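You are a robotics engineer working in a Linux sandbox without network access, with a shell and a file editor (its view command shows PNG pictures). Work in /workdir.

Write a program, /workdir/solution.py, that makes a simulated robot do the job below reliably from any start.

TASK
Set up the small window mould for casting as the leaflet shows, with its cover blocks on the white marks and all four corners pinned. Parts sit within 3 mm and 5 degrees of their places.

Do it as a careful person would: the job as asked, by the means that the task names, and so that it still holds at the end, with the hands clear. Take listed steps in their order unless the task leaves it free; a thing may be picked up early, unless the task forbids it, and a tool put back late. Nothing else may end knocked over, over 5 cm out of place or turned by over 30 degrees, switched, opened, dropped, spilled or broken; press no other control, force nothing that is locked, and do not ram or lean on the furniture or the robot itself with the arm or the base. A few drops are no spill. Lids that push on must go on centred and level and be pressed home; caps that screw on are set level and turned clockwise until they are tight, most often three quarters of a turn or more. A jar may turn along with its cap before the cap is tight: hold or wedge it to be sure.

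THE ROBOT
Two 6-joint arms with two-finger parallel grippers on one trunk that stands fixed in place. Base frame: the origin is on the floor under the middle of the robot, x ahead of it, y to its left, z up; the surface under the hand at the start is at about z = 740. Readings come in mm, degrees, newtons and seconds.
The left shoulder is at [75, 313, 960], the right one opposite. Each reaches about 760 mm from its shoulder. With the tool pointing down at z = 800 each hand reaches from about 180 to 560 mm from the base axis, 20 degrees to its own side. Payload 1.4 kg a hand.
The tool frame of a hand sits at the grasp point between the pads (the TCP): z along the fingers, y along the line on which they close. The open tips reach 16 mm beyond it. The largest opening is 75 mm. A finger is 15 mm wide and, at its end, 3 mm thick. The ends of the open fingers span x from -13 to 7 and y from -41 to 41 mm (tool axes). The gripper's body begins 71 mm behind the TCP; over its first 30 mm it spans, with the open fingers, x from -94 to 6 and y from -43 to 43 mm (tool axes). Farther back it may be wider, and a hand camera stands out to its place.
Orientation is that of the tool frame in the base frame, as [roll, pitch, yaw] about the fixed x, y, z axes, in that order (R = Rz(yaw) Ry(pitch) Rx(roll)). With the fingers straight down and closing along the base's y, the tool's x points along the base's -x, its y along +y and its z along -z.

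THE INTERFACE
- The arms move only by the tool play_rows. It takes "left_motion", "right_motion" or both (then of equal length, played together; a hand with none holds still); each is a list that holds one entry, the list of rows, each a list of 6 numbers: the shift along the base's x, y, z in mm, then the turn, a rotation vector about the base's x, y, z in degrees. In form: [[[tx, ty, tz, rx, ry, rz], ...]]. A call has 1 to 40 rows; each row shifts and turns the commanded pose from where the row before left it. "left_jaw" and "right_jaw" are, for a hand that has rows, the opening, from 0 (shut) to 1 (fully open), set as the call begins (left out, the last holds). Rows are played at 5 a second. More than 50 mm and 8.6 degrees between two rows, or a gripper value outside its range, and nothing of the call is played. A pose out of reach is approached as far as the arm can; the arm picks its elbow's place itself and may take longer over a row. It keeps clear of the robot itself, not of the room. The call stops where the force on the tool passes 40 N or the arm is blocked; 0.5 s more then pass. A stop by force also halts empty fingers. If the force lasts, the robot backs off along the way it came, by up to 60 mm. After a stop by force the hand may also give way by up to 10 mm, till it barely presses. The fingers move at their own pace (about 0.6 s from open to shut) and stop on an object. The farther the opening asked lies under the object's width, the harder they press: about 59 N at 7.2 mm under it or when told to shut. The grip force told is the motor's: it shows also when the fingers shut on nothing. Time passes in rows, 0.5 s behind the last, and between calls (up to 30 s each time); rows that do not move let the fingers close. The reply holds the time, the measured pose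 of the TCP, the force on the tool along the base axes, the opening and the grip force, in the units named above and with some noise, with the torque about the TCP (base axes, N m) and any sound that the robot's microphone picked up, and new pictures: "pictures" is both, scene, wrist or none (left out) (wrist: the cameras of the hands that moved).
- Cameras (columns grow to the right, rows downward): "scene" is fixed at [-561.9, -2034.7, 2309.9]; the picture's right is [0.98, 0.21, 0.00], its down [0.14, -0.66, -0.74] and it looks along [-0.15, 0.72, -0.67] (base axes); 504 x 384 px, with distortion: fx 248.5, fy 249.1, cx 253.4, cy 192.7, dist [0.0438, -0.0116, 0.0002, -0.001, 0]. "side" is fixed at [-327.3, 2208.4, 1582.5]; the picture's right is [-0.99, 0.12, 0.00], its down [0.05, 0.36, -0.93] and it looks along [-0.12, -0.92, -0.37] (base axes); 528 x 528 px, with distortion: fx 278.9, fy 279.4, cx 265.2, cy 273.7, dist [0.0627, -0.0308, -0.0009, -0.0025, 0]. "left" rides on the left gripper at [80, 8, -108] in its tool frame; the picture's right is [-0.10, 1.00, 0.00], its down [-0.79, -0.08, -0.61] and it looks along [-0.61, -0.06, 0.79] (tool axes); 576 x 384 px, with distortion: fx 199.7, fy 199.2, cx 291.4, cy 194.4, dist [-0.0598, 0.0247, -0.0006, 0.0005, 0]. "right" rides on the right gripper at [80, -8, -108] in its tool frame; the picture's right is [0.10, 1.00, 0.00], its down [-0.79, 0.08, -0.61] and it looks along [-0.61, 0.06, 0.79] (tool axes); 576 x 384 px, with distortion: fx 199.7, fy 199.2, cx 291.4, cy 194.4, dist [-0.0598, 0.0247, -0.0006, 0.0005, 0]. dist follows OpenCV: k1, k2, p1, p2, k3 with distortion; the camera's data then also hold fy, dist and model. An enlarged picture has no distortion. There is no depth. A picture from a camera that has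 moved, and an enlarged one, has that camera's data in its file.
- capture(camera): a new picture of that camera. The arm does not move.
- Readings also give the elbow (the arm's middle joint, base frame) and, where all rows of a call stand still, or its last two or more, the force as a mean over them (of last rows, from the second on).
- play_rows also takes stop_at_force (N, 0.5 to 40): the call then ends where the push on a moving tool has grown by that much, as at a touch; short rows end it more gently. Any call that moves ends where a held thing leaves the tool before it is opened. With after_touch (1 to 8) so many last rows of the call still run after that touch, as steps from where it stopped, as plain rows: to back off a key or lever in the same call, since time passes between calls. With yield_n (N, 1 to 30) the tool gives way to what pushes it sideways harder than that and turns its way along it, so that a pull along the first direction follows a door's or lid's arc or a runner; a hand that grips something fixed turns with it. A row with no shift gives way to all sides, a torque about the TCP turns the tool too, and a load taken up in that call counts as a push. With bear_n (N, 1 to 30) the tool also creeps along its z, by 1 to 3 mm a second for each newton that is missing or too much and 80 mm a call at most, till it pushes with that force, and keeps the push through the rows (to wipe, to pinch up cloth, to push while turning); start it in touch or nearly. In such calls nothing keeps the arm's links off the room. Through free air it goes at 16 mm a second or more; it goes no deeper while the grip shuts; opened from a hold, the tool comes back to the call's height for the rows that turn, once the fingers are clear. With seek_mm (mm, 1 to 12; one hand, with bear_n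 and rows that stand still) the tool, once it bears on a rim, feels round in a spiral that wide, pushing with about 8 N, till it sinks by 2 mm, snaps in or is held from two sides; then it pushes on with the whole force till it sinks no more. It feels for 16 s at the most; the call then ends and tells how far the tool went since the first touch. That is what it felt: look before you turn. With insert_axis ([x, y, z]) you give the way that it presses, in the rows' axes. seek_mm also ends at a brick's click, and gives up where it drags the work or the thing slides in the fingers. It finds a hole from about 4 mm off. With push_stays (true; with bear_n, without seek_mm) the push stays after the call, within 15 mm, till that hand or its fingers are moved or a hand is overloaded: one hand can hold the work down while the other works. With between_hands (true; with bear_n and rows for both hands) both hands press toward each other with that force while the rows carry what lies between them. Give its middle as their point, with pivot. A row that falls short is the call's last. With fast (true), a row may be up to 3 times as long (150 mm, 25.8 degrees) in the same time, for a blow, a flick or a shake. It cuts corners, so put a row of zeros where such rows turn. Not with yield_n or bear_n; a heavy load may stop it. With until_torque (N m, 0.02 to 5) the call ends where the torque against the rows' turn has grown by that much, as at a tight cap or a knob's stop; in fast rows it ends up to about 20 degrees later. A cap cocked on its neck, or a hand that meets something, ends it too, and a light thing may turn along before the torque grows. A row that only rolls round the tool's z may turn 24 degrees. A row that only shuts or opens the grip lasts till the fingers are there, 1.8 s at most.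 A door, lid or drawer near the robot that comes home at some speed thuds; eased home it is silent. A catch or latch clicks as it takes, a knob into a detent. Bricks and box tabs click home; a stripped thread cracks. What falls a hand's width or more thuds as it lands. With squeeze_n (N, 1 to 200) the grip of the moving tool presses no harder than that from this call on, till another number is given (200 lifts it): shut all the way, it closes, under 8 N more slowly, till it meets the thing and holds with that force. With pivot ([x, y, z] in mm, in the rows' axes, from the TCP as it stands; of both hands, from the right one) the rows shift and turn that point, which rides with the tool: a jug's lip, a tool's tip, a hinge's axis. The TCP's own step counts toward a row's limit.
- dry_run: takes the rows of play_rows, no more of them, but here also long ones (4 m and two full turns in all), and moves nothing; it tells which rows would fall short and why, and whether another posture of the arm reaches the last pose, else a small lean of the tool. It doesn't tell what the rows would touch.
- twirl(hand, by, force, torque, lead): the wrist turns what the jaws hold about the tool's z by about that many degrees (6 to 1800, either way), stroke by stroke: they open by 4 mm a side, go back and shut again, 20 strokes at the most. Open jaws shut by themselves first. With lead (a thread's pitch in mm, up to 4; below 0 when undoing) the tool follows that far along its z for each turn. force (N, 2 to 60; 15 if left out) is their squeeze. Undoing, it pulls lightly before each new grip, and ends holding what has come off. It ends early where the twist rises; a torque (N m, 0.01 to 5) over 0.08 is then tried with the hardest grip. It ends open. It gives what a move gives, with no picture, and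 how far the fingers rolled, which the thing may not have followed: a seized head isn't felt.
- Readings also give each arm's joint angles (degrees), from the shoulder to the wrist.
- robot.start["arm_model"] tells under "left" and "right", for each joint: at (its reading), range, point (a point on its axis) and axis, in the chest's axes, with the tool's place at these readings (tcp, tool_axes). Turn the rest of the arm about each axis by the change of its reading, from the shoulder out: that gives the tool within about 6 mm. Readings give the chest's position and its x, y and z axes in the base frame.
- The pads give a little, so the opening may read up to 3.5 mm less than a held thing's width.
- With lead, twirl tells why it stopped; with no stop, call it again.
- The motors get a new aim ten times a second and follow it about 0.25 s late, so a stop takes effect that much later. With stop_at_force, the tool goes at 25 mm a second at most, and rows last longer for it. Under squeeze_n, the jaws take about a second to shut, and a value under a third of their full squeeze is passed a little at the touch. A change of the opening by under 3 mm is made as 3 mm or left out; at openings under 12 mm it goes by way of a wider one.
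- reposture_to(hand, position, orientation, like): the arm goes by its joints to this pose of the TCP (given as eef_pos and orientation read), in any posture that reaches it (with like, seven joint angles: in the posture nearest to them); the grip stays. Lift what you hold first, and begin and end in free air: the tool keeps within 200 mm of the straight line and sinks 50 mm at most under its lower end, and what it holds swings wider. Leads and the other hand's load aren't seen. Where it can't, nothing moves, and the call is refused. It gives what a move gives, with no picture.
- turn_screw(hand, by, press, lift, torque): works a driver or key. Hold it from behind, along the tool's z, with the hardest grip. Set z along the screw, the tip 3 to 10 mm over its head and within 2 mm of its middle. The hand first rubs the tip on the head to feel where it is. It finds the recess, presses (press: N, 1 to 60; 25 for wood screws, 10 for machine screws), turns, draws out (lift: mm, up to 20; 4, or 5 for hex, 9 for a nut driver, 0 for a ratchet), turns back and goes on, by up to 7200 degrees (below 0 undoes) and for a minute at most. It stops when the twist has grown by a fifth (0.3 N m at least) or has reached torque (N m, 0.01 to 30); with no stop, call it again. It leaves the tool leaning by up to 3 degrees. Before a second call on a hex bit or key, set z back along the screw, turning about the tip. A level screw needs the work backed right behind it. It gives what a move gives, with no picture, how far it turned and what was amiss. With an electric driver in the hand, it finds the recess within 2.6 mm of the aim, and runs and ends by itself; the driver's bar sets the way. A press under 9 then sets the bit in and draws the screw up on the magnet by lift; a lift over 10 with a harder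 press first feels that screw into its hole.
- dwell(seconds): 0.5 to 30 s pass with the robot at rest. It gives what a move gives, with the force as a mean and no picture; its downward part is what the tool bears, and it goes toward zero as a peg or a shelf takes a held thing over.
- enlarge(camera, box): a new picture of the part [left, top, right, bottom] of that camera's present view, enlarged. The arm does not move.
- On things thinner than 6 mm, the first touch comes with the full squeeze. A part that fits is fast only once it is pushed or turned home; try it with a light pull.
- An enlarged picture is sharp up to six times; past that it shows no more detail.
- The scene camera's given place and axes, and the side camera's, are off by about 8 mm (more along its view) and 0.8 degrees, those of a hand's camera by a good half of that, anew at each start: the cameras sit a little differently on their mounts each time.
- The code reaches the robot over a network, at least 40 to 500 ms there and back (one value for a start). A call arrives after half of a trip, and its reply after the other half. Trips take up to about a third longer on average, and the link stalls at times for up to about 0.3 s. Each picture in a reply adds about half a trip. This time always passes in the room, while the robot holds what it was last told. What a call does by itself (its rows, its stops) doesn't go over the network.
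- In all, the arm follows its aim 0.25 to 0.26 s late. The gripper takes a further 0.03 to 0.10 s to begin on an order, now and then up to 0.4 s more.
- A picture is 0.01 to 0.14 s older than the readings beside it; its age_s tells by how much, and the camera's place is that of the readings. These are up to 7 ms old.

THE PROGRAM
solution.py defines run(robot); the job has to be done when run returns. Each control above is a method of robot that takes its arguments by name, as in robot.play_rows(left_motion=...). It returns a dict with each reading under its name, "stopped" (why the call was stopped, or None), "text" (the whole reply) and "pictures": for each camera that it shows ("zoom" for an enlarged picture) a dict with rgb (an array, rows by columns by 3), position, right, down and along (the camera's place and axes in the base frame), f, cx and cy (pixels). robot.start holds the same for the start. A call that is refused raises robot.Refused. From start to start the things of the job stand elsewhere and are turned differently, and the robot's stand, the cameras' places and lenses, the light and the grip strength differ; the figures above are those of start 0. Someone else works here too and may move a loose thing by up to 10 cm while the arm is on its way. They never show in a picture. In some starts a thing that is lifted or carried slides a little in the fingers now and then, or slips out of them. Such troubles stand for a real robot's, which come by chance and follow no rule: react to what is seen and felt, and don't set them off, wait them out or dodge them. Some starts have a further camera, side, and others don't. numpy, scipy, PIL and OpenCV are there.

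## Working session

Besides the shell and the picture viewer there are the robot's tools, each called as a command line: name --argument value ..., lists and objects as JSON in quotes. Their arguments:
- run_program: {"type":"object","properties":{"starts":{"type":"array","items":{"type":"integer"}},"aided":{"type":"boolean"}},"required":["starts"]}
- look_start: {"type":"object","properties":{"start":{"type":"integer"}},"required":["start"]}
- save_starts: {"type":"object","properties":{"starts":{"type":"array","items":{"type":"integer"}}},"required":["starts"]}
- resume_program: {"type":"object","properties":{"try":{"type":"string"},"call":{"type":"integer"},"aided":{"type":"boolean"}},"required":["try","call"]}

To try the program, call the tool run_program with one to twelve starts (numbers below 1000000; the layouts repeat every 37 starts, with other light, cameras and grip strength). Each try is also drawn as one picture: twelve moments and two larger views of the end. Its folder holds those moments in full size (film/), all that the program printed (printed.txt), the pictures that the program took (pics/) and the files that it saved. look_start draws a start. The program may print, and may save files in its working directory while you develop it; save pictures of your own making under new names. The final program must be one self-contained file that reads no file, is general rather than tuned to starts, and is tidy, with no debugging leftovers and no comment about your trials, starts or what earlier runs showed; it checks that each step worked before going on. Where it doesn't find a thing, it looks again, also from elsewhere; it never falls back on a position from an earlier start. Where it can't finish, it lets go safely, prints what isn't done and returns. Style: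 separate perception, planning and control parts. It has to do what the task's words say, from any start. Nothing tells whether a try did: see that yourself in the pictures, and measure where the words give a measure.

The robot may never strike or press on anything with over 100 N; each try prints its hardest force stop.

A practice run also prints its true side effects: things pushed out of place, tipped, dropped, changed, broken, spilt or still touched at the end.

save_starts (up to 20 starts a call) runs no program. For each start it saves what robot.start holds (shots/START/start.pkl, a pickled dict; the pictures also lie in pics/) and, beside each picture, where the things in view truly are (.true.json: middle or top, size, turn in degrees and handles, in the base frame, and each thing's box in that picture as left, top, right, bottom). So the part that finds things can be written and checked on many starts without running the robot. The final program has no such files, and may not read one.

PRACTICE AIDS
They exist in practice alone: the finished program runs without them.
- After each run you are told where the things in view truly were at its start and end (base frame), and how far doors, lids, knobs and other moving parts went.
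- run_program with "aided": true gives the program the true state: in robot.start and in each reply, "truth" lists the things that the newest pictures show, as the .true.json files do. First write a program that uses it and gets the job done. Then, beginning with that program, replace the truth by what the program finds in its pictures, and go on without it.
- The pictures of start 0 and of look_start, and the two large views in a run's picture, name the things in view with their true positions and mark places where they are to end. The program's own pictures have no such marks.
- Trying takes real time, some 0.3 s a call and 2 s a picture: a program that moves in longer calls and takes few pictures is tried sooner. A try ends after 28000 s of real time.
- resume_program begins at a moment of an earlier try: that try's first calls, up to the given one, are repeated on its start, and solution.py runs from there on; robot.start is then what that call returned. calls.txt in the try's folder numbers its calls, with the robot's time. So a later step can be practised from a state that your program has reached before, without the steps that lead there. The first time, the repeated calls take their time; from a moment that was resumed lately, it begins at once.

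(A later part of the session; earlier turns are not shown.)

```bash
cd /workdir; cat src/j_control.py src/k_scout.py
```

```text
# ============================================================================ control: one hand

class Trouble(Exception):
    """A step did not go as planned."""


class Hand:
    """Moves one arm and takes its pictures. Poses are true ones in the world; q are joint readings.

    The joints stick, so slow moves carry a dither that is just strong enough to free them.
    """

    DITHER, DITHER_PER_TORQUE = np.array([0.55, 0.35, -0.62, 0.46, 0.5, 0.38]), np.array([0, 0.095, 0, 0, 0, 0])
    STIFFNESS = np.array([1.4, 1.4, 1.4, 0.17, 0.17, 0.17])
    FULL_OPENING = 75.0

    def __init__(self, robot, side):
        self.robot, self.side = robot, side
        self.held, self.grip, self.held_width, self.nudge, self.wood = None, None, 0.0, np.eye(4), []
        self._read(robot.start)
        self.model = ArmModel(side, inv(self.reading) @ camera_pose(robot.start['pictures'][side]))
        self.aim, self.bias, self.adrift, self.halts = self.reading, np.zeros(6), True, 0

    def _read(self, reply):
        turn = Rotation.from_euler('xyz', reply[self.side + '_orientation'], degrees=True)
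        self.reading = frame(turn.as_matrix(), reply[self.side + '_eef_pos'])
        self.q, self.opening = backward(self.side, self.reading), reply[self.side + '_opening']
        self.posture = [float(angle) for angle in reply[self.side + '_joint angles']]
        self._place_held()
        return reply

    def _call(self, control, **arguments):
        try:
            return self._read(getattr(self.robot, control)(**arguments))
        except self.robot.Refused as refusal:
            self.aim, self.adrift = self.reading, True
            raise Trouble(f'the {self.side} arm refused: {refusal}') from None

    def _place_held(self):
        if self.held:
            self.held.pose = self.tool @ self.grip

    @property
    def weight(self):
        return 9.81 * self.held.kind.kg if self.held else 0.0

    def load(self, q, push=0.0):
        """The joint torques from what is held, while it or else the fingertips bear down on something with `push` N."""
        force = self.weight - np.asarray(push, float)[..., None]
        if not force.any():
            return np.zeros(q.shape)
        place = FLANGE @ sided(self.side, self.grip @ shift(*self.held.kind.centre) if self.held else shift(z=15))
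        return force * gravity_torques(q, [(5, 1 / 9.81, place[:3, 3])])

    def tools(self, q, push=0.0):
        """Tool poses for joint readings; nudge is what the last picture added to the arm's model."""
        return self.nudge @ self.model.tool(q, self.load(q, push))

    @property
    def tool(self):
        return self.tools(self.q)

    def believe(self, camera):
        """Takes the camera to be at this pose, for as long as the hand stays near."""
        self.nudge = camera @ inv(self.tool @ self.model.seat) @ self.nudge
        self._place_held()

    def joints(self, poses, push=0.0):
        poses = inv(self.nudge) @ poses
        qs = self.model.joints(poses)
        load = self.load(qs, push)
        return self.model.joints(poses, load) if load.any() else qs

    def reaches(self, poses, spare=0.5):
        return np.asarray(self.model.slack(self.joints(poses)) > spare)

    def within_reach(self, poses):
        """The poses, drawn in by a few mm where the arm falls short of them."""
        for _ in range(4):
            short = ~self.reaches(poses)
            if not short.any():
                return poses
            poses = moved(poses, short[..., None] * unit(self.model.shoulder_place - poses[..., :3, 3]))
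        raise Trouble(f'a pose is out of the {self.side} arm\'s reach')

    def _play(self, aims):
        """Sends the arm through joint aims, one row each, or several where a step is too long for a row."""
        rows = []
        for pose in forward(self.side, aims):
            for part in way(self.aim, pose, pace=34) if norm(step(self.aim, pose) * (1, 1, 1, 6, 6, 6)) > 48 else [pose]:
                row = step(self.aim, part).round(1)
                self.aim = stepped(self.aim, row)
                rows.append(row.tolist())
        for first in range(0, len(rows), 40):
            reply = self._call('play_rows', **{self.side + '_motion': [rows[first:first + 40]]})
            stopped = reply['stopped'] or ('out of reach' in reply['text'] and 'it does not get any farther')
            if stopped or (self.held and not self.still_holds()):
                self.aim, self.bias, self.adrift = self.reading, np.zeros(6), True
                raise Trouble(f'the {self.side} arm stopped: ' + (stopped or 'its fingers are empty'))

    def _aims(self, qs, push=0.0):
        return qs + self.bias - self.load(qs, push) / self.STIFFNESS

    def _dithered(self, aims, strength, rest):
        """The aims, with `rest` more rows at the last, shaken by a dither that dies away at the end."""
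        aims = np.vstack([aims, np.tile(aims[-1], (rest, 1))])
        strength = np.r_[strength * np.ones(len(aims) - rest), np.linspace(1.2, 0.8, rest - 2), 0.45, 0]
        torques = np.abs(gravity_torques(aims, LINK_MASSES) + self.load(aims))
        beat = (-1.0) ** np.arange(len(aims)) * strength
        return aims + beat[:, None] * (self.DITHER + self.DITHER_PER_TORQUE * torques)

    def resync(self):
        """Gives the arm, in free air, an absolute pose to hold, so that later rows add up from a known place."""
        aim = forward(self.side, self._aims(self.q))
        place, turn = aim[:3, 3].round(1), Rotation.from_matrix(aim[:3, :3]).as_euler('xyz', degrees=True).round(1)
        self._call('reposture_to', hand=self.side, position=place.tolist(), orientation=turn.tolist(), like=self.posture)
        self.aim, self.adrift, self.halts = frame(Rotation.from_euler('xyz', turn, degrees=True).as_matrix(), place), False, 0

    def travel(self, qs, gaps, rest=3):
        """Follows a route, the slower the less room there is."""
        aims = np.vstack([backward(self.side, self.aim), self._aims(qs[1:])])
        sizes = stride(forward(self.side, aims), aims) + 1e-3
        pace = np.interp(np.minimum(gaps[1:], gaps[:-1]), (8, 15, 25), (4, 8, 22 if self.held else 32))
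        way = np.cumsum(sizes) - sizes / 2
        pace = np.minimum(pace, 7 + 0.4 * np.minimum(way, sizes.sum() - way))
        pace = (pace + 0.4 * np.abs(way[:, None] - way)).min(1)
        clock = np.r_[0, np.cumsum(sizes / pace)]
        ticks = np.linspace(0, clock[-1], int(clock[-1]) + 2)[1:]
        rows = np.stack([np.interp(ticks, clock, column) for column in aims.T], 1)
        self._play(self._dithered(rows, np.interp(np.interp(ticks, clock[1:], pace), (8, 12), (1.1, 0)), rest))

    def glide(self, poses, push=0.0, rest=8, dither=1.2):
        """A slow move with one row for each pose."""
        qs = self.joints(self.within_reach(poses), push)
        self._play(self._dithered(self._aims(qs, push), dither, rest))

    def settle(self, pose, tolerance=0.9, tries=5):
        """Comes to rest at a pose close by, in free air. Returns what is left of the way there."""
        pose = self.within_reach(pose)
        for attempt in range(tries):
            self.glide(pose[None], rest=13)
            self.bias = np.clip(self.bias + (self.joints(pose) - self.q) * (0.8 if attempt == 0 else 0.5), -1.5, 1.5)
            miss = step(self.tool, pose)
            if norm(miss[:3] * (1, 1, 0.6)) < tolerance and norm(miss[3:]) < tolerance / 2:
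                break
        return miss

    def _stand_still(self, **options):
        return self._call('play_rows', **{self.side + '_motion': [[[0.0] * 6] * 2]}, **options)

    def set_jaw(self, width, squeeze=200):
        self._stand_still(squeeze_n=squeeze, **{self.side + '_jaw': min(width / self.FULL_OPENING, 1.0)})

    def close_on(self, thing, grasp):
        """Shuts the fingers. Tells whether they stand as they would on the thing, which then counts as held."""
        self.set_jaw(0, thing.kind.squeeze)
        if max(grasp.width * (0.55 if grasp.rough else 1) - 3.8, 1.0) < self.opening < grasp.width + 1.5 + 3 * grasp.rough:
            self.held, self.grip, self.held_width = thing, inv(grasp.tool), self.opening
            self._place_held()
        return self.held is not None

    def still_holds(self):
        return self.opening > 0.4 * self.held_width

    def shoot(self, focus=()):
        """A Shot from here, with an enlarged picture of each group of points in focus."""
        pictures = [self._stand_still(pictures='wrist')['pictures'][self.side]]
        camera, view = self.tool @ self.model.seat, View(pictures[0])
        size = np.array([view.width, view.height])
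        for points in focus:
            local = carry(inv(camera), points)
            pixels = view.project(local[view.shows(local)])
            if len(pixels):
                half = size / 2 * max(((np.ptp(pixels, axis=0) + 30) / size).max(), 0.22)
                middle = np.clip((pixels.min(0) + pixels.max(0)) / 2, half, size - half)
                if half[0] < 0.36 * size[0]:
                    corners = np.r_[middle - half, middle + half].round().astype(int).tolist()
                    pictures.append(self.robot.enlarge(camera=self.side, box=corners)['pictures']['zoom'])
        return Shot(pictures, camera, self.model.camera_spread(self.q), self.model.seat, self.opening)

# ============================================================================ the job: getting about and looking

class Missing(Trouble):
    """A thing is not where it was thought to be."""

    def __init__(self, thing):
        super().__init__(f'a {thing.kind.name} is not where it was')
        self.thing = thing


class Scout:
    """Keeps the picture of the room, moves the hands through it and looks around."""

    ABOVE_ALL = 75.0

    def __init__(self, robot):
        self.hands = [Hand(robot, side) for side in SIDES]
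        self.rng = np.random.default_rng(0)
        self.trunk, self.mould, self.is_bare = Thing(TRUNK, np.eye(4)), None, None
        self.things, self.phantoms, self.floor = [self.trunk], [], self.ABOVE_ALL
        self.set_world(flat(400, 50, 745))

    def set_world(self, origin):
        for hand in self.hands:
            hand.model.robot_place = inv(origin) @ hand.model.robot_place
        self.trunk.pose = inv(origin) @ self.trunk.pose

    @property
    def screens(self):
        return [(TRUNK.shape, self.trunk.pose, 8)]

    def other(self, hand):
        return self.hands[hand is self.hands[0]]

    def room(self, hand, skip=None, others_q=None):
        """What the hand has to keep clear of, with the other arm where it is or at the given joint readings."""
        other = self.other(hand)
        boxes = [(t.pose, t.kind.boxes) for t in self.things if t not in (hand.held, skip)]
        return Room(boxes + arm_boxes(other.model, other.q if others_q is None else others_q), self.floor)

    def balls(self, hand):
        balls = hand_balls(hand.opening)
        return np.vstack([balls, held_balls(hand.held.kind, hand.grip)]) if hand.held else balls

    def go(self, hand, goal, rest=3):
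        """Takes the hand, with what it holds, to the goal's joint readings."""
        hand.nudge = np.eye(4)
        if np.abs(goal - hand.q).max() > 0.3:
            route = plan_route(hand, self.room(hand), self.balls(hand), goal, self.rng)
            if route is None:
                raise Trouble(f'the {hand.side} hand finds no free way')
            hand.travel(*route, rest=rest)

    def park(self, hand):
        if np.abs(hand.q - PARKED).max() > 6:
            self.go(hand, PARKED)

    def take_turn(self, hand):
        """Makes way for this hand."""
        self.park(self.other(hand))
        hand.nudge = np.eye(4)

    def look(self, hand, focus=()):
        """A Shot; if it shows the mould, the camera's place is measured on it and the arm's model learns."""
        shot, other = hand.shoot(focus), self.other(hand)
        shot.add_hand(inv(shot.camera) @ other.tool, other.opening)
        shot.fixed = fix_camera(shot, self.things)
        if shot.fixed:
            hand.model.learn(hand.q, hand.load(hand.q), shot.camera, shot.cov)
            hand.believe(shot.camera)
        return shot

    def start_up(self):
        """Finds the mould, calibrates both arms on it and takes stock of the bench."""
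        for hand in self.hands:
            hand.resync()
            hand.set_jaw(4)
        shots = {}
        for hand in self.hands:
            self.take_turn(hand)
            self.meet_mould(hand)
            shots[hand] = list(self.calibrate(hand))[2:]
        (read_a, true_a), (read_b, true_b) = (hand.model.anchor() for hand in self.hands)
        turn = rot('z', np.degrees(np.arctan2(*(true_b - true_a)[1::-1]) - np.arctan2(*(read_b - read_a)[1::-1])))
        self.trunk.pose = frame(turn, (true_a + true_b - turn @ (read_a + read_b)) / 2)
        chart = self.survey(shots)
        for kind in (LONG_WALL, SHORT_WALL, FRAME, PIN_BLOCK, RACK, BAR, ROD, PIN, BLOCK):
            self.things += find_things(chart, kind, self.things, self.missing(kind))
        self.floor, self.is_bare = TABLE, chart.bareness()

    def meet_mould(self, hand):
        """Finds the mould with a camera whose place is still known only roughly."""
        middle = np.array([(x, y, 0.0) for x in (-60, 0, 60) for y in (-80, 0, 80)])
        room = self.room(hand)
        for attempt in range(8):
            poses = viewpoints(hand, room, middle * (1 + attempt / 3), (330, 420), self.rng, 60 + 500 // (1 + attempt) ** 2, 60)
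            worth = view_worth(poses @ hand.model.seat, middle * 1.8, self.screens).sum(1)
            self.go(hand, hand.joints(poses[np.argmax(worth + 3 * -poses[:, 2, 2])]))
            shot = hand.shoot()
            pose = find_mould(shot)
            if pose is not None:
                if self.mould is None:
                    self.set_world(flat(*pose[:2, 3], 0, yaw_of(pose)))
                    self.mould = Thing(MOULD, np.eye(4))
                    self.things += [self.mould, Thing(BENCH_BACK, np.eye(4))]
                return hand.model.learn(hand.q, 0.0, inv(pose) @ shot.camera, np.diag([0.5, 0.5, 0.5, 0.15, 0.15, 0.15]) ** 2)
        raise Trouble('the mould is nowhere to be seen')

    def calibrate(self, hand, views=9):
        """Looks at the mould from the postures about which the arm's model is the least sure."""
        for _ in range(2 * views):
            done = len(hand.model.sightings)
            if done >= views:
                return
            poses = viewpoints(hand, self.room(hand), MOULD_FEATURES, (200, 380), self.rng, 500, 50 if done < 4 else 25)
            poses = poses[np.argsort(-view_worth(poses @ hand.model.seat, MOULD_FEATURES, self.screens).sum(1).clip(0, 4.5), kind='stable')[:25]]
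            qs = hand.joints(poses)
            unsure = np.array([np.sqrt(np.diag(hand.model.camera_spread(q)) @ (1, 1, 1, 9, 9, 9)) for q in qs])
            self.go(hand, qs[np.argmin(np.abs(unsure - 14))])
            shot = self.look(hand)
            if shot.fixed:
                yield shot
        if len(hand.model.sightings) < 5:
            raise Trouble(f'the {hand.side} camera does not make out the mould')

    def best_view(self, hand, cells, wanted, taken, screens):
        """(worth, pose) of the viewpoint that shows the most of the wanted cells, away from the cameras taken so far."""
        targets = cells[self.rng.choice(len(cells), 200, p=wanted / wanted.sum())]
        poses = viewpoints(hand, self.room(hand), targets, (260, 400), self.rng, 400)
        if not len(poses):
            return 0.0, None
        cameras, share = poses @ hand.model.seat, 1 / (1 + np.abs(hand.joints(poses) - hand.q).max(1) / 400)
        for camera in taken:
            share *= np.minimum(0.5 + norm(cameras[:, :3, 3] - camera[:3, 3], axis=1) / 300, 1)
        best = np.argsort(-share * (view_worth(cameras, cells, self.screens) @ wanted))[:60 if screens else 1]
        worth = share[best] * (view_worth(cameras[best], cells, self.screens + screens) @ wanted)
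        return worth.max(), poses[best[np.argmax(worth)]]

    def sweep(self, hand, cells, wanted, views, enough=3.0):
        """Shots that cover the wanted cells; what they show is struck off."""
        self.take_turn(hand)
        screens, taken = [(t.kind.shape, t.pose, 0) for t in self.things if t.goal is not None and t.kind in (LONG_WALL, SHORT_WALL)], []
        for _ in range(views):
            worth, pose = self.best_view(hand, cells, wanted, taken, screens)
            if worth < enough:
                return
            self.go(hand, hand.joints(pose))
            shot = self.look(hand)
            taken.append(shot.camera)
            wanted *= 1 - 0.8 * view_worth(shot.camera[None], cells, self.screens)[0] * shot.shows(cells, self.things)
            yield shot

    def paint(self, hand, shots):
        """Tells the shots what the bench's wood looks like to this hand's camera."""
        hand.wood += [tones for tones in (wood_tones(shot, self.things) for shot in shots) if tones is not None]
        for shot in shots:
            shot.wood = np.median(hand.wood, axis=0)
        return shots

    def surface(self):
        """Places all over the bench, just above whatever is known to be there."""
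        return np.c_[BENCH[:, :2], ground_map(self.things)(BENCH[:, :2]) + 6]

    def survey(self, earlier, cells=OFF_MOULD):
        """A Chart of these cells of the bench, from new shots and each hand's earlier ones."""
        shots = []
        for hand, side in zip(self.hands[::-1], (-1, 1)):
            wanted = (side * BENCH[:, 1] > -40) * cells * 1.0
            shots += self.paint(hand, earlier.get(hand, []) + list(self.sweep(hand, self.surface(), wanted, 8)))
        return Chart(shots, self.trunk)

    def all_of(self, kind):
        return [thing for thing in self.things if thing.kind is kind]

    def open_goals(self, kind):
        return [goal for goal in kind.goals if not any(thing.goal is goal for thing in self.things)]

    def missing(self, kind):
        return max(len(kind.goals), 1) - len(self.all_of(kind))

    def nearest_hands(self, place):
        return sorted(self.hands, key=lambda hand: norm(place - hand.model.anchor()[1]))

    def look_at(self, hand, thing, cov=None, distances=(230, 350), least=20.0):
        """A Shot with close-ups of the thing's features, from where the hand sees them best; None if it can't.

        Views across the direction in which the thing's place is known worst, by its covariance, are preferred.
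        """
        other, room = self.other(hand), self.room(hand)
        poses = viewpoints(hand, room, thing.centre[None], distances, self.rng, 1200, least)
        if other.held:
            side = np.sign(hand.model.anchor()[1][1] - other.model.anchor()[1][1])
            nearest = (side * carry(other.tool, [(0, 0, 0), (-44, 0, -166)])[:, 1]).max()
            poses = poses[side * poses[:, 1, 3] > nearest + 130]
        if not len(poses):
            return None
        poses = poses[:150]
        cameras, groups = poses @ hand.model.seat, [group[::len(group) // 4 + 1] for group in thing.features]
        screens = self.screens + [(shape, other.tool, 8) for shape in (PALM, *FINGERS.values())]
        near = [(t.kind.shape, t.pose, -0.5) for t in self.things if t is self.mould
                or (t is not thing and t.kind in (FRAME, LONG_WALL, SHORT_WALL) and distances_between(t, thing).min() < 30)]
        shown = np.array([view_worth(cameras, group, screens + near).mean(1) for group in groups])
        worth = shown.min(0) + shown.mean(0) + 0.5 * view_worth(cameras, MOULD_FEATURES, screens).mean(1)
        if cov is not None:
            worth *= 1.3 - (unit(cameras[:, :3, 3] - thing.centre) @ np.linalg.eigh(cov[:3, :3])[1][:, -1]) ** 2
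        self.go(hand, hand.joints(poses[np.argmax(worth / (1 + np.abs(hand.joints(poses) - hand.q).max(1) / 600))]))
        return self.look(hand, thing.features)

    def sight(self, shot, thing, cov, starts=None, least=0.45):
        """Measures the thing in a shot, as far as that shows it. Returns its covariance.

        The thing counts as missing unless the `least` share of its edges is found.
        """
        if shot is None or shot.shows(carry(thing.pose, thing.kind.outline), self.things, thing).mean() < 0.06:
            return cov
        before = thing.pose, shot.camera
        fit, cov = measure(shot, thing, self.things, cov, starts)
        if fit.support < least - 0.1 * thing.kind.shape.endless:
            thing.pose, shot.camera = before
            raise Missing(thing)
        return cov

    def identify(self, thing):
        """Makes sure, by close looks, that a thing which may have tumbled is there, and how it lies."""
        cov, looks = loose_spread(thing), 0
        for hand in self.nearest_hands(thing.centre):
            self.take_turn(hand)
            for _ in range(2 - looks):
                shot = self.look_at(hand, thing, cov)
                if shot:
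                    wide = cov + 0.1 * loose_spread(thing)
                    cov, looks = self.sight(shot, thing, wide, tumbled_poses(thing), least=0.55), looks + 1
            if looks == 2:
                break
        if thing.kind.small and not is_standing_pin(thing):
            bed_down(thing, cov, ground_map([other for other in self.things if other is not thing]))

    def recover(self, chart, kind):
        """Takes up the missing things of a kind that the chart shows, however they lie. Tells whether there were any."""
        known = len(self.things)
        for thing in find_things(chart, kind, self.things, self.missing(kind) + 2, fallen=True, phantoms=self.phantoms):
            if self.missing(kind):
                with contextlib.suppress(Missing):
                    self.things.append(thing)
                    self.identify(thing)
                    if is_possible(thing, self.things[:-1], strict=False):
                        continue
                self.phantoms.append(self.things.pop())
        return len(self.things) > known

    def search_near(self, last):
        """Looks for a thing around the place where it was last."""
        kind, place, shots = last.kind, last.centre[:2], []
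        near = norm(BENCH[:, :2] - place, axis=1) < 110 + kind.radius
        for hand in self.nearest_hands(last.centre) if near.any() else ():
            fresh = self.paint(hand, list(self.sweep(hand, self.surface()[near], np.ones(near.sum()), 4, enough=1.0)))
            shots += fresh
            if fresh and self.recover(Chart(shots, self.trunk, place - 150 - kind.radius, place + 150 + kind.radius), kind):
                return
```

```bash
cd /workdir; cat src/c_parts.py src/h_room.py; cat dev/rk.py
```

```text
def mirrored(solids, axes='xy'):
    flips = itertools.product(*[(1, -1) if axis in axes else (1,) for axis in 'xyz'])
    return [solid * flip for flip in flips for solid in solids]


def turns(axis, count):
    return [frame(rot(axis, 360 * i / count)) for i in range(count)]


Grasp = collections.namedtuple('Grasp', 'tool width rough cost')
Grasp.__doc__ = """The tool's pose in a thing's frame and the thing's width there. A rough grasp may turn the thing in the jaws."""
JAW_PLAY = 9.0
LEVEL = np.eye(3)


def pinches(point, across, down, width, depths, cost=0.0, leans=range(-54, 55, 6), rough=False):
    """Grasps that close along `across` on a point, which lies `depth` from the TCP towards the fingertips.

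    A shallower hold costs more.
    """
    upright = np.c_[np.cross(across, down), across, down]
    return [Grasp(frame(upright @ rot('y', lean), point) @ shift(0.5, 0, -depth), width, rough, cost + depth / 10)
            for lean, depth in itertools.product(leans, depths)]


class Kind:
    """What is known beforehand about one kind of thing.

    rests are its poses on a level surface at z = 0, the usual one first; after a fall it may be in one of `lies`.
    stored is its pose in its holder. painted is the part of its shape that has its colour and on which it rests.
    handles are grasps far from its centre, by which it can be dragged or used as a rake.
    goals are its places in the mould; from `entry` above them it first meets the mould, and `press` N seat it.
    colour is (hue, hue's half width, least and most saturation) against the bench's wood, see Shot.tint.
    """

    def __init__(self, name, shape, hull=None, kg=0.0, centre=(0, 0, 0), symmetries=(IDENTITY,), rests=(LEVEL,), falls=(),
                 stored=(), grasps=(), handles=(), goals=(), entry=0.0, press=0.0, squeeze=200, colour=None, painted=None):
        self.name, self.shape, self.kg, self.centre, self.colour = name, shape, kg, np.array(centre, float), colour
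        self.boxes = np.array([(solid.min(0), solid.max(0)) for solid in hull or shape.solids])
        self.symmetries, self.stored, self.painted = np.array(symmetries), list(stored), painted or shape
        self.lies = [frame(R, (0, 0, -(self.painted.corners @ R[2]).min())) for R in (*rests, *falls)]
        self.rests = self.lies[:len(rests)]
        self.middle = (self.painted.corners.min(0) + self.painted.corners.max(0)) / 2
        self.grasps, self.goals, self.entry, self.press, self.squeeze = list(grasps), list(goals), entry, press, squeeze
        self.handles = list(handles)
        self.radius = norm(shape.corners - self.centre, axis=1).max()
        self.small = self.radius < 50
        self.axes = np.eye(3) if len(symmetries) < 24 else np.eye(3)[[np.ptp(shape.corners, axis=0).argmax()]]
        self.outline = shape.points[np.unique((shape.points / max(self.radius / 12, 4)).round(), axis=0, return_index=True)[1]]


class Thing:
    """A thing in the room; `goal` is the place in the mould that it is in, `bound_for` one that it is on its way to."""

    def __init__(self, kind, pose):
        self.kind, self.pose, self.goal, self.bound_for = kind, pose, None, None

    @property
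    def centre(self):
        return carry(self.pose, self.kind.centre)

    @property
    def features(self):
        """Groups of points that tell best where the thing is: all of a small one, else its two ends."""
        points = self.kind.outline
        ends = [points] if self.kind.small else [points[side * points[:, 0] > points[:, 0].max() - 32] for side in (1, -1)]
        return [carry(self.pose, group) for group in ends]

    def misfit(self, pose):
        """By how many mm and degrees the thing is off a pose."""
        kind = self.kind
        cosines = ((kind.axes @ (pose @ kind.symmetries)[:, :3, :3].transpose(0, 2, 1)) * (kind.axes @ self.pose[:3, :3].T)).sum(2)
        off = carry(inv(pose), self.centre) - kind.centre
        return norm(off * (1, 0.5 if kind.shape.endless else 1, 0.6)), np.degrees(np.arccos(np.clip(cosines.min(1).max(), -1, 1)))


def mould_kind():
    """The pallet with its core. Its frame, on the plate's top with x away from the robot, is the world frame."""
    plate, ends = box(-149.8, 149.8, -184.8, 184.8, -4.6, 0), mirrored([box(-72.5, 72.5, 107.1, 110, 0, 31.9)], 'y')
    notches = (-66, -22, 22, 66)
    lefts = [[(-110, 19.3), (-110, 31.9)]] + [[(y + 6.5, 19.3), (y + 6.5, 28.9), (y + 8.5, 31.9)] for y in notches]
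    rights = [[(y - 6.5, 19.3), (y - 6.5, 28.9), (y - 8.5, 31.9)] for y in notches] + [[(110, 19.3), (110, 31.9)]]
    sides = [box(69.5, 72.5, -110, 110, 0, 19.3)] + [prism(a + b, 69.5, 72.5) for a, b in zip(lefts, rights)]
    post = np.vstack([box(59, 69, 96.5, 106.5, 0, 36), box(59, 65, 96.5, 102.5, 44, 44)[::2]])
    studs = mirrored([post, lathe(127.5, 110, [(0, 3.5), (11, 3.5), (16, 1.4)])])
    marks = [(x, y, 0.1) + np.array([(1, 1, 0), (1, -1, 0), (-1, -1, 0), (-1, 1, 0)]) * (16.1, 13.1, 0) for x, y in MARKS]
    return Kind('mould', Shape([plate] + ends + mirrored(sides, 'x') + studs, marks, spacing=1.5),
                hull=[plate] + ends + mirrored([box(69.5, 72.5, -110, 110, 0, 31.9)], 'x') + studs)


def round_bar(length, radius):
    return Shape([lathe(0, 0, [(-length / 2, radius), (length / 2, radius)])[:, [2, 0, 1]]], swell=0.3, endless=True)


X, Y, Z = np.eye(3)
TABLE, PLATE = -5.0, np.array([150, 185])
MARKS = np.array([(92.5, 100), (92.5, -100), (-92.5, -100), (-92.5, 100)])
MOULD = mould_kind()
TOPPLED = [rot('x', roll) for roll in (90, -90, 30, 60, -45)]

BLOCK = Kind(
    'cover block', Shape(mirrored([prism([(14, 0), (0, 0), (13, 17), (7, 17), (0, 8.9)], -10, 10)], 'y')),
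    hull=[box(-10, 10, -14, 14, 0, 17)], kg=0.02, centre=(0, 0, 8), symmetries=turns('z', 2),
    rests=[LEVEL, rot('y', 90), rot('x', -93.4), rot('x', 180)],
    grasps=[grasp for z in (8, 11) for y, across, width in ((0, X, 20), (8, X, 20), (-8, X, 20), (0, Y, 27))
            for grasp in pinches((0, y, z), across, -Z, width, (11.5, 13.5), abs(y) / 10)]
    + [grasp for y in (12, -12) for grasp in pinches((0, y, 12.5), X, -Z, 20, (13.5,), 1.6)]
    + [grasp for across, width in ((X, 20), (Y, 27))
       for grasp in pinches((0, 0, 8.5), across, Z, width, (12.5,), 0.5, range(-120, 121, 6))],
    goals=[flat(x, y, 0, 90) for x, y in MARKS], squeeze=20, colour=(139, 28, 0.035, 0.2))
ROD = Kind(
    'ribbed rod', round_bar(270, 2.8), kg=0.06, symmetries=[a @ b for a in turns('z', 2) for b in turns('x', 24)],
    stored=[shift(z=19)], grasps=pinches((0, 0, 0), Y, -Z, 6, (9, 12, 14)),
    handles=[grasp for x in (45, 100) for grasp in pinches((x, 0, 0), Y, -Z, 6, (9,), x / 200, range(-48, 49, 8))],
    goals=[flat(x, 0, 13.5, 90) for x in (92.5, -92.5)], entry=6.5, colour=(-25, 16, 0.08, 0.5))
BAR = Kind(
    'grille bar', round_bar(200, 6), kg=0.178, symmetries=ROD.symmetries,
    stored=[shift(z=22)], grasps=pinches((0, 0, 0), Y, -Z, 12, (8, 12, 14)),
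    goals=[flat(0, y, 25.4) for y in (66, 22, -22, -66)], entry=12.5, colour=(130, 22, 0.055, 0.3))
FRAME = Kind(
    'core frame', Shape(mirrored([box(-110, 110, 69.5, 72.5, 0, 18)], 'y') + mirrored([box(107, 110, -72.5, 72.5, 0, 18)], 'x')
                        + [box(-7.5, 7.5, -72.5, 72.5, 2.5, 18)]),
    kg=0.43, centre=(0, 0, 10.5), symmetries=turns('z', 2),
    grasps=[grasp for y in (0, 22, -22, 44, -44) for grasp in pinches((0, y, 14.5), X, -Z, 15, (5, 9, 12), abs(y) / 20)]
    + [grasp for x in (-22, 22) for grasp in pinches((x, 71, 11), Y, -Z, 3, (7,), 3, rough=True)],
    handles=[grasp for sign in (1, -1) for place, across in [((108.5, y, 11), X) for y in (-52, -26, 0, 26, 52)]
             + [((x, 71, 11), Y) for x in (-85, -35, 35, 85)] for grasp in pinches(place, sign * across, -Z, 3, (8,))],
    goals=[flat(0, 0, 31.9, 90)], entry=12.5, press=2, colour=(-86, 15, 0.11, 9))
BY_THE_FOOT = [grasp for across in (Z, -Z) for grasp in pinches((0, 16, 1.5), across, -Y, 3, (7, 11), 1, rough=True)]
LONG_WALL = Kind(
    'long wall', Shape([box(-176, 176, 0, 3, 0, 50), box(-176, 176, 0, 25, 0, 3)] + mirrored([box(151.3, 176, 0, 27, 47, 50)], 'x'),
                       bores=[(1, 110, 15, 0, 3, 4.4), (1, -110, 15, 0, 3, 4.4), (2, 164, 15, 47, 50, 4.7), (3, -164, 15, 47, 50, 4.7)]),
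    kg=0.6, centre=(0, 5.7, 19), falls=TOPPLED,
    grasps=[grasp for across in (Y, -Y) for grasp in pinches((0, 1.5, 41), across, -Z, 3, (2, 8, 12))] + BY_THE_FOOT,
    goals=[flat(112.5, 0, 0, -90), flat(-112.5, 0, 0, 90)], entry=16, press=2, colour=(125, 15, 0.16, 9))
SHORT_WALL = Kind(
    'short wall', Shape([box(-139.5, 139.5, 0, 26, 50, 53), box(-112, 112, 0, 3, 0, 50), box(-111, 111, 0, 26, 0, 3)],
                        bores=[(0, 127.5, 14, 50, 53, 4.6), (0, -127.5, 14, 50, 53, 4.6)]),
    kg=0.5, centre=(0, 7.8, 28), falls=TOPPLED,
    grasps=[grasp for across in (Y, -Y) for grasp in pinches((0, 13, 51.5), across, -Z, 26, (2, 6, 10))] + BY_THE_FOOT,
    goals=[flat(0, 150, 0, 0), flat(0, -150, 0, 180)], entry=50, press=2, colour=(-161, 18, 0.08, 9))
PIN_HEAD = lathe(0, 0, [(29.5, 8.85), (45.7, 8.85)])
PIN_LEANS = np.outer((1, -1), (8, 24, 36, 40, 44, 48, 52, 56, 62, 70, 80, 90, 100, 110, 118, 124, 130, 135, 140)).ravel()
PIN = Kind(
    'corner pin', Shape([PIN_HEAD, lathe(0, 0, [(0, 1.45), (8, 4), (29.5, 4)])], swell=0.3),
    kg=0.03, centre=(0, 0, 33), symmetries=turns('z', 24),
    rests=[rot('y', 90), rot('y', 180)], falls=[LEVEL], stored=[shift(z=4.5)],
    grasps=[grasp for depth, cost in ((12, 0), (14.7, 1.5)) for grasp in pinches((0, 0, 39.5), Y, -Z, 18, (depth,), cost, PIN_LEANS)]
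    + [grasp for across in (Z, -Z) for grasp in pinches((0, 0, 22.85), across, X, 46, (11,), 3, rough=True)],
    goals=[flat(x, y, 23.5) for x in (127.5, -127.5) for y in (164, -164)], entry=29.5, press=7, squeeze=40,
    colour=(0, 11, 0.16, 9), painted=Shape([PIN_HEAD]))
STEPS = (BLOCK, ROD, BAR, FRAME, LONG_WALL, SHORT_WALL, PIN)

RACK = Kind('bar rest', Shape(mirrored([box(62, 78, -110, 110, 0, 16)], 'x')),
            hull=mirrored([box(62, 78, -110, 110, 0, 23)], 'x') + [box(-62, 62, -84, 84, 0, 6)],
            centre=(0, 0, 8), symmetries=turns('z', 2), colour=(-56, 15, 0.06, 0.45))
PIN_BLOCK = Kind('pin block', Shape([box(-42, 42, -42, 42, 0, 34)]), centre=(0, 0, 17), symmetries=turns('z', 4),
                 colour=(-60, 18, 0.06, 0.5))
TRUNK = Kind('trunk', Shape([box(-160, 160, -435, 435, 797, 858)], spacing=3),
             hull=[box(-160, 160, -435, 435, 797, 858), box(-70, 20, -50, 50, 858, 1500)]
             + mirrored([box(22, 98, 262, 338, 858, 915), box(10, 110, 250, 350, 915, 1000)], 'y'))
BENCH_BACK = Kind('back of the bench', Shape([box(388, 700, -175, 700, TABLE, 270), box(335, 700, -620, -280, TABLE, 46)], spacing=50))

# ============================================================================ planning: free space and routes

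@functools.lru_cache(64)
def hand_balls(opening):
    """Spheres (x, y, z, radius) that fill the hand, in the tool's frame."""
    rows = ((13.5, 1.7, -5.5), (10.5, 2, -8), (6.5, 2.4, -10.5), (2, 2.8, -15), (-3, 3.2, -19), (-9, 4, -23), (-17, 5.3, -32),
            (-27, 8, -40), (-41, 11.5, -56), (-57, 14, -78))
    finger = [(x, r, z, r) for z, r, far in rows for x in np.linspace(far, 6.5 - r, 4 if z > 5 else 5)]
    finger += [(x, y, 15.5, 0) for x in (6, -6.5) for y in (0, 2.5)] + [(-84, y, -52, 10) for y in (5, 18)]
    finger = np.array(finger) + (0, opening / 2, 0, 0)
    body = [(x, y, -86, 19) for x in (-79, -56, -32, -9) for y in (-34, -11, 11, 34)]
    body += [(x, y, z, 9) for x in (-90, 2) for y in (-43, 43) for z in (-75, -97)]
    body += [(-44, 0, -125, 36), (-44, 0, -166, 45), (60, 0, -126, 14), (25, 0, -126, 14)]
    body += [(89, y, -124, 17) for y in (-16, 0, 16)]
    return np.vstack([finger, finger * (1, -1, 1, 1), body])


def held_balls(kind, grip):
    return np.c_[carry(grip, kind.outline), np.zeros(len(kind.outline))]


def arm_boxes(model, q):
    """An arm's upper arm, forearm and hand as (pose, boxes)."""
    links = link_frames(q)
    return [(model.stand @ sided(model.side, links[1]), np.array([[(-55, -55, 0), (55, 55, 264)]])),
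            (model.stand @ sided(model.side, links[2]), np.array([[(-115, -60, -60), (60, 60, 315)]])),
            (model.tool(q), np.array([[(-115, -75, -230), (127, 75, -58)], [(-95, -32, -58), (10, 32, -22)], [(-38, -16, -22), (10, 16, 18)]]))]


class Room:
    """Obstacles, as posed boxes over a level floor."""

    ROOMY = 34.0

    def __init__(self, posed_boxes, floor=TABLE):
        self.floor, self.boxes = floor, []
        for pose, boxes in posed_boxes:
            for low, high in boxes:
                corners = carry(pose, box(*np.c_[low, high].ravel()))
                self.boxes.append((inv(pose @ shift(*(low + high) / 2)), (high - low) / 2, corners.min(0), corners.max(0)))

    def gaps(self, poses, balls, cap=ROOMY, floor=True):
        """For each pose, how far the spheres that ride on it stay from all obstacles, up to cap."""
        centres = (poses[:, :3, :3] @ balls[:, :3].T + poses[:, :3, 3:]).transpose(1, 0, 2).reshape(3, -1).astype(np.float32)
        radii = np.tile(balls[:, 3], len(poses)).astype(np.float32)
        gap = np.minimum(centres[2] - radii - (self.floor if floor else -np.inf), cap)
        lows, highs = centres - (radii + cap), centres + (radii + cap)
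        least, most = lows.min(1), highs.max(1)
        for back, half, low, high in self.boxes:
            if (least < high).all() and (most > low).all():
                near = np.flatnonzero((lows[2] < high[2]) & (highs[0] > low[0]) & (lows[0] < high[0])
                                      & (highs[1] > low[1]) & (lows[1] < high[1]))
                outside = np.abs(carry(back, centres[:, near].T)) - half
                distance = norm(np.maximum(outside, 0), axis=1) + np.minimum(outside.max(1, initial=-99), 0)
                gap[near] = np.minimum(gap[near], distance - radii[near])
        return gap.reshape(len(poses), -1).min(1)


BODY = Room([(np.eye(4), TRUNK.boxes)])


def body_gaps(side, qs, balls, cap=Room.ROOMY):
    """How far the hand is from where its controller, which goes by the readings, halts it before the trunk."""
    poses, gaps = forward(side, qs), np.full(len(qs), float(cap))
    near = poses[:, 0, 3] < 350
    if near.any():
        gaps[near] = BODY.gaps(poses[near], balls, cap + 8) - 8
    return gaps


def moved(poses, by):
    poses = np.array(poses)
    poses[..., :3, 3] += by
    return poses


def stride(poses, qs):
    """The size of the steps between neighbouring poses: mm, with turns counted in."""
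    chord = norm(np.diff(poses[:, :3, :3], axis=0), axis=(1, 2)) / np.sqrt(8)
    return np.max([norm(np.diff(poses[:, :3, 3], axis=0), axis=1), 10 * np.degrees(np.arcsin(np.minimum(chord, 1))),
                   5 * np.abs(np.diff(qs, axis=0)).max(1)], axis=0)


def plan_route(hand, room, balls, goal, rng, least=4.0):
    """Joint readings from where the hand is to the goal readings, with the gap at each, or None.

    A lazily checked roadmap of poses around both ends and between them. Narrow stretches cost more,
    and so do, as the search goes on, the legs that are still unchecked.
    """
    ends = np.array([hand.q, goal])
    A, B = hand.tools(ends)

    def gaps_at(qs):
        return np.minimum(room.gaps(hand.tools(qs), balls), body_gaps(hand.side, qs, balls))

    least = min(least, gaps_at(ends).min() - 0.7)
    for spread in (1.0, 2.5):
        vias = [moved(T, heading * length) for T in (A, B) for length in (35, 75, 130)
                for heading in (Z, X, -T[:3, 2], unit(X + Z), unit(X + Y + Z), unit(X - Y + Z))]
        vias += [moved(T, rng.normal(size=3) * (25, 25, 10)) for T in (A, B) for _ in range(int(8 * (spread - 1)))]
        for share in rng.uniform(size=int(16 * spread ** 2)):
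            via = moved(stepped(A, step(A, B) * share), rng.normal(size=3) * (45, 45, 0) * spread)
            vias.append(moved(via, (0, 0, max(rng.uniform(90, 130 + 70 * spread) - via[2, 3], 0))))
        nodes = hand.joints(np.array(vias))
        nodes = nodes[hand.model.slack(nodes) > 2]
        nodes = np.vstack([ends, nodes[gaps_at(nodes) > least] if len(nodes) else nodes])
        places = hand.tools(nodes)[:, :3, 3]
        lengths = 15 + np.maximum(norm(places[:, None] - places, axis=2), 5 * np.abs(nodes[:, None] - nodes).max(2))
        costs, checked = np.full(lengths.shape, np.nan), {}
        for count in range(250):
            guess = np.where(np.isnan(costs), lengths * (1 + count / 10 + (count / 50) ** 3), costs)
            total, before = dijkstra(np.where(np.isfinite(guess), guess, 0), indices=1, return_predecessors=True)
            if not np.isfinite(total[0]):
                break
            chain = [0]
            while chain[-1] != 1:
                chain.append(before[chain[-1]])
            legs = list(zip(chain, chain[1:]))
            fresh = [leg for leg in legs if leg not in checked]
            if not fresh:
                return tuple(np.concatenate([checked[leg][k] for leg in legs]) for k in (0, 1))
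            i, j = fresh[-(count % 2)]
            qs = np.linspace(nodes[i], nodes[j], int(lengths[i, j] / 7) + 2)
            gaps = gaps_at(qs)
            checked[i, j], checked[j, i] = (qs, gaps), (qs[::-1], gaps[::-1])
            tight = np.mean(10 * (1 - gaps / Room.ROOMY) ** 2 + 70 * np.exp(-np.maximum(gaps, 0) / 5))
            costs[i, j] = costs[j, i] = lengths[i, j] * (1 + tight) if gaps.min() > least else np.inf
    return None


# ============================================================================ planning: where to look from

DOWN = np.diag([-1.0, 1.0, -1.0])


def tool_turn(yaw, lean, roll=0.0):
    """Fingers down, leaning forward by `lean` and sideways by `roll`, heading `yaw`."""
    return rot('z', yaw) @ rot('y', -lean) @ rot('x', roll) @ DOWN


def viewpoints(hand, room, targets, distances, rng, count=600, least=20.0):
    """Random, reachable and free tool poses whose camera has one of the targets in front of the fingers."""
    shoulder, poses = hand.model.shoulder_place, []
    for target in targets[rng.integers(len(targets), size=count)]:
        heading = np.degrees(np.arctan2(*(target - shoulder)[1::-1]))
        R = tool_turn(heading + rng.uniform(-80, 80), rng.uniform(-35, 45), rng.normal() * 14)
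        gaze = unit(np.array([rng.normal() * 0.25, rng.uniform(-0.6, -0.25), 1]))
        poses.append(frame(R, target - R @ carry(hand.model.seat, gaze * rng.uniform(*distances))))
    poses = np.array(poses)
    qs = hand.joints(poses)
    poses = poses[(slack(qs) > 7) & (qs[:, 2] > 42)]
    if len(poses):
        poses = poses[room.gaps(poses, hand_balls(40), cap=least + 1) > least]
    return poses[body_gaps(hand.side, hand.joints(poses), hand_balls(40), 9) > 8] if len(poses) else poses
# offline raking / dragging on recorded first states
import sys; sys.path.insert(0,'dev')
from p1 import *
import top
ims=[]
def with_offset(J,z4):
    for h in J.hands if z4 is not None else ():
        M=h.model; r,t=M.anchor(); M.x=M.x.copy(); M.x[9]=z4; M.offset=(forward('right',M.MIDDLE)-forward('right',M.MIDDLE+M._bend(M.MIDDLE,0.0)*(0,0,1,1,1,1)))[:3,3]
        M.robot_place=shift(*t-M.anchor()[1])@M.robot_place
def place(J,k,n=9):
    for t,g in list(zip(J.all_of(k),k.goals))[:n]: t.pose=g; t.goal=g
for r in sys.argv[1:]:
    J=load_state(r,int(sorted(glob.glob(f'runs/{r}/state*'))[0][-8:-4])); with_offset(J,float(os.environ['Z']) if 'Z' in os.environ else None)
    line=f'{r} c={[round(h.model.offset[0]) for h in J.hands]}'; extra=[]; first=[Thing(t.kind,t.pose) for t in J.things]
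    def rake(kind,tools):
        global line
        for t in J.all_of(kind):
            for _ in range(4):
                R=Raking(J,t)
                if not R.needed: break
                t0=time.time(); m=least_risky([R.plan(x,[]) for x in tools if x.goal is None]); line+=f'\n   {kind.name} {t.centre[:2].round()} a{R.awkwardness:.1f} '
                if m is None: line+=f'NONE {time.time()-t0:.0f}s'; break
                t.pose=R.outcomes(m.stroke)[0]; T=m.end@m.grasp.tool
                line+=f'{m.thing.kind.name} {m.hand.side} r{m.risk:.0f} len{norm(m.stroke.motion[:3,3]):.0f} lean{180-lean_of(T):.0f} x{m.grasp.tool[0,3]:.0f} -> {t.centre[:2].round()} a{R.awkwardness_at(t.pose):.1f} {time.time()-t0:.0f}s'
                extra.extend([(Thing(m.thing.kind,m.end),(255,0,0)),(Thing(m.thing.kind,m.stroke.motion@m.end),(255,170,0)),(Thing(kind,t.pose),(0,160,0))])
    for t,g in zip([t for t in J.all_of(BLOCK) if not Raking(J,t).needed],BLOCK.goals): t.pose=g; t.goal=g
    if 'B' in os.environ.get('K','BFP'): rake(BLOCK,J.all_of(ROD))
    for k in (BLOCK,ROD,BAR): place(J,k)
    if 'F' in os.environ.get('K','BFP'):
      for _ in range(3):
        t0=time.time(); m=Planner(J).next_move(FRAME)
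        line+='\n   frame '+('NONE' if m is None else f'{m.hand.side} r{m.risk:.1f} lean{180-lean_of(m.start@m.grasp.tool):.0f} '+('DRAG' if m.stroke else 'goal' if m.goal is not None else 'stage'))+f' {time.time()-t0:.0f}s'
        if m is None or m.goal is not None: break
        m.thing.pose=m.stroke.motion@m.thing.pose if m.stroke else m.end; extra.append((Thing(FRAME,m.thing.pose),(0,0,255)))
    place(J,FRAME)
    if 'P' in os.environ.get('K','BFP'):
      for k,n in ((LONG_WALL,0),(LONG_WALL,1),(SHORT_WALL,0),(SHORT_WALL,1)):
        place(J,k,n); rake(PIN,J.all_of(k)); place(J,k,n+1)
    print(line,flush=True); ims.append(top.draw(first,extra,title=r))
grid(ims,2)
```

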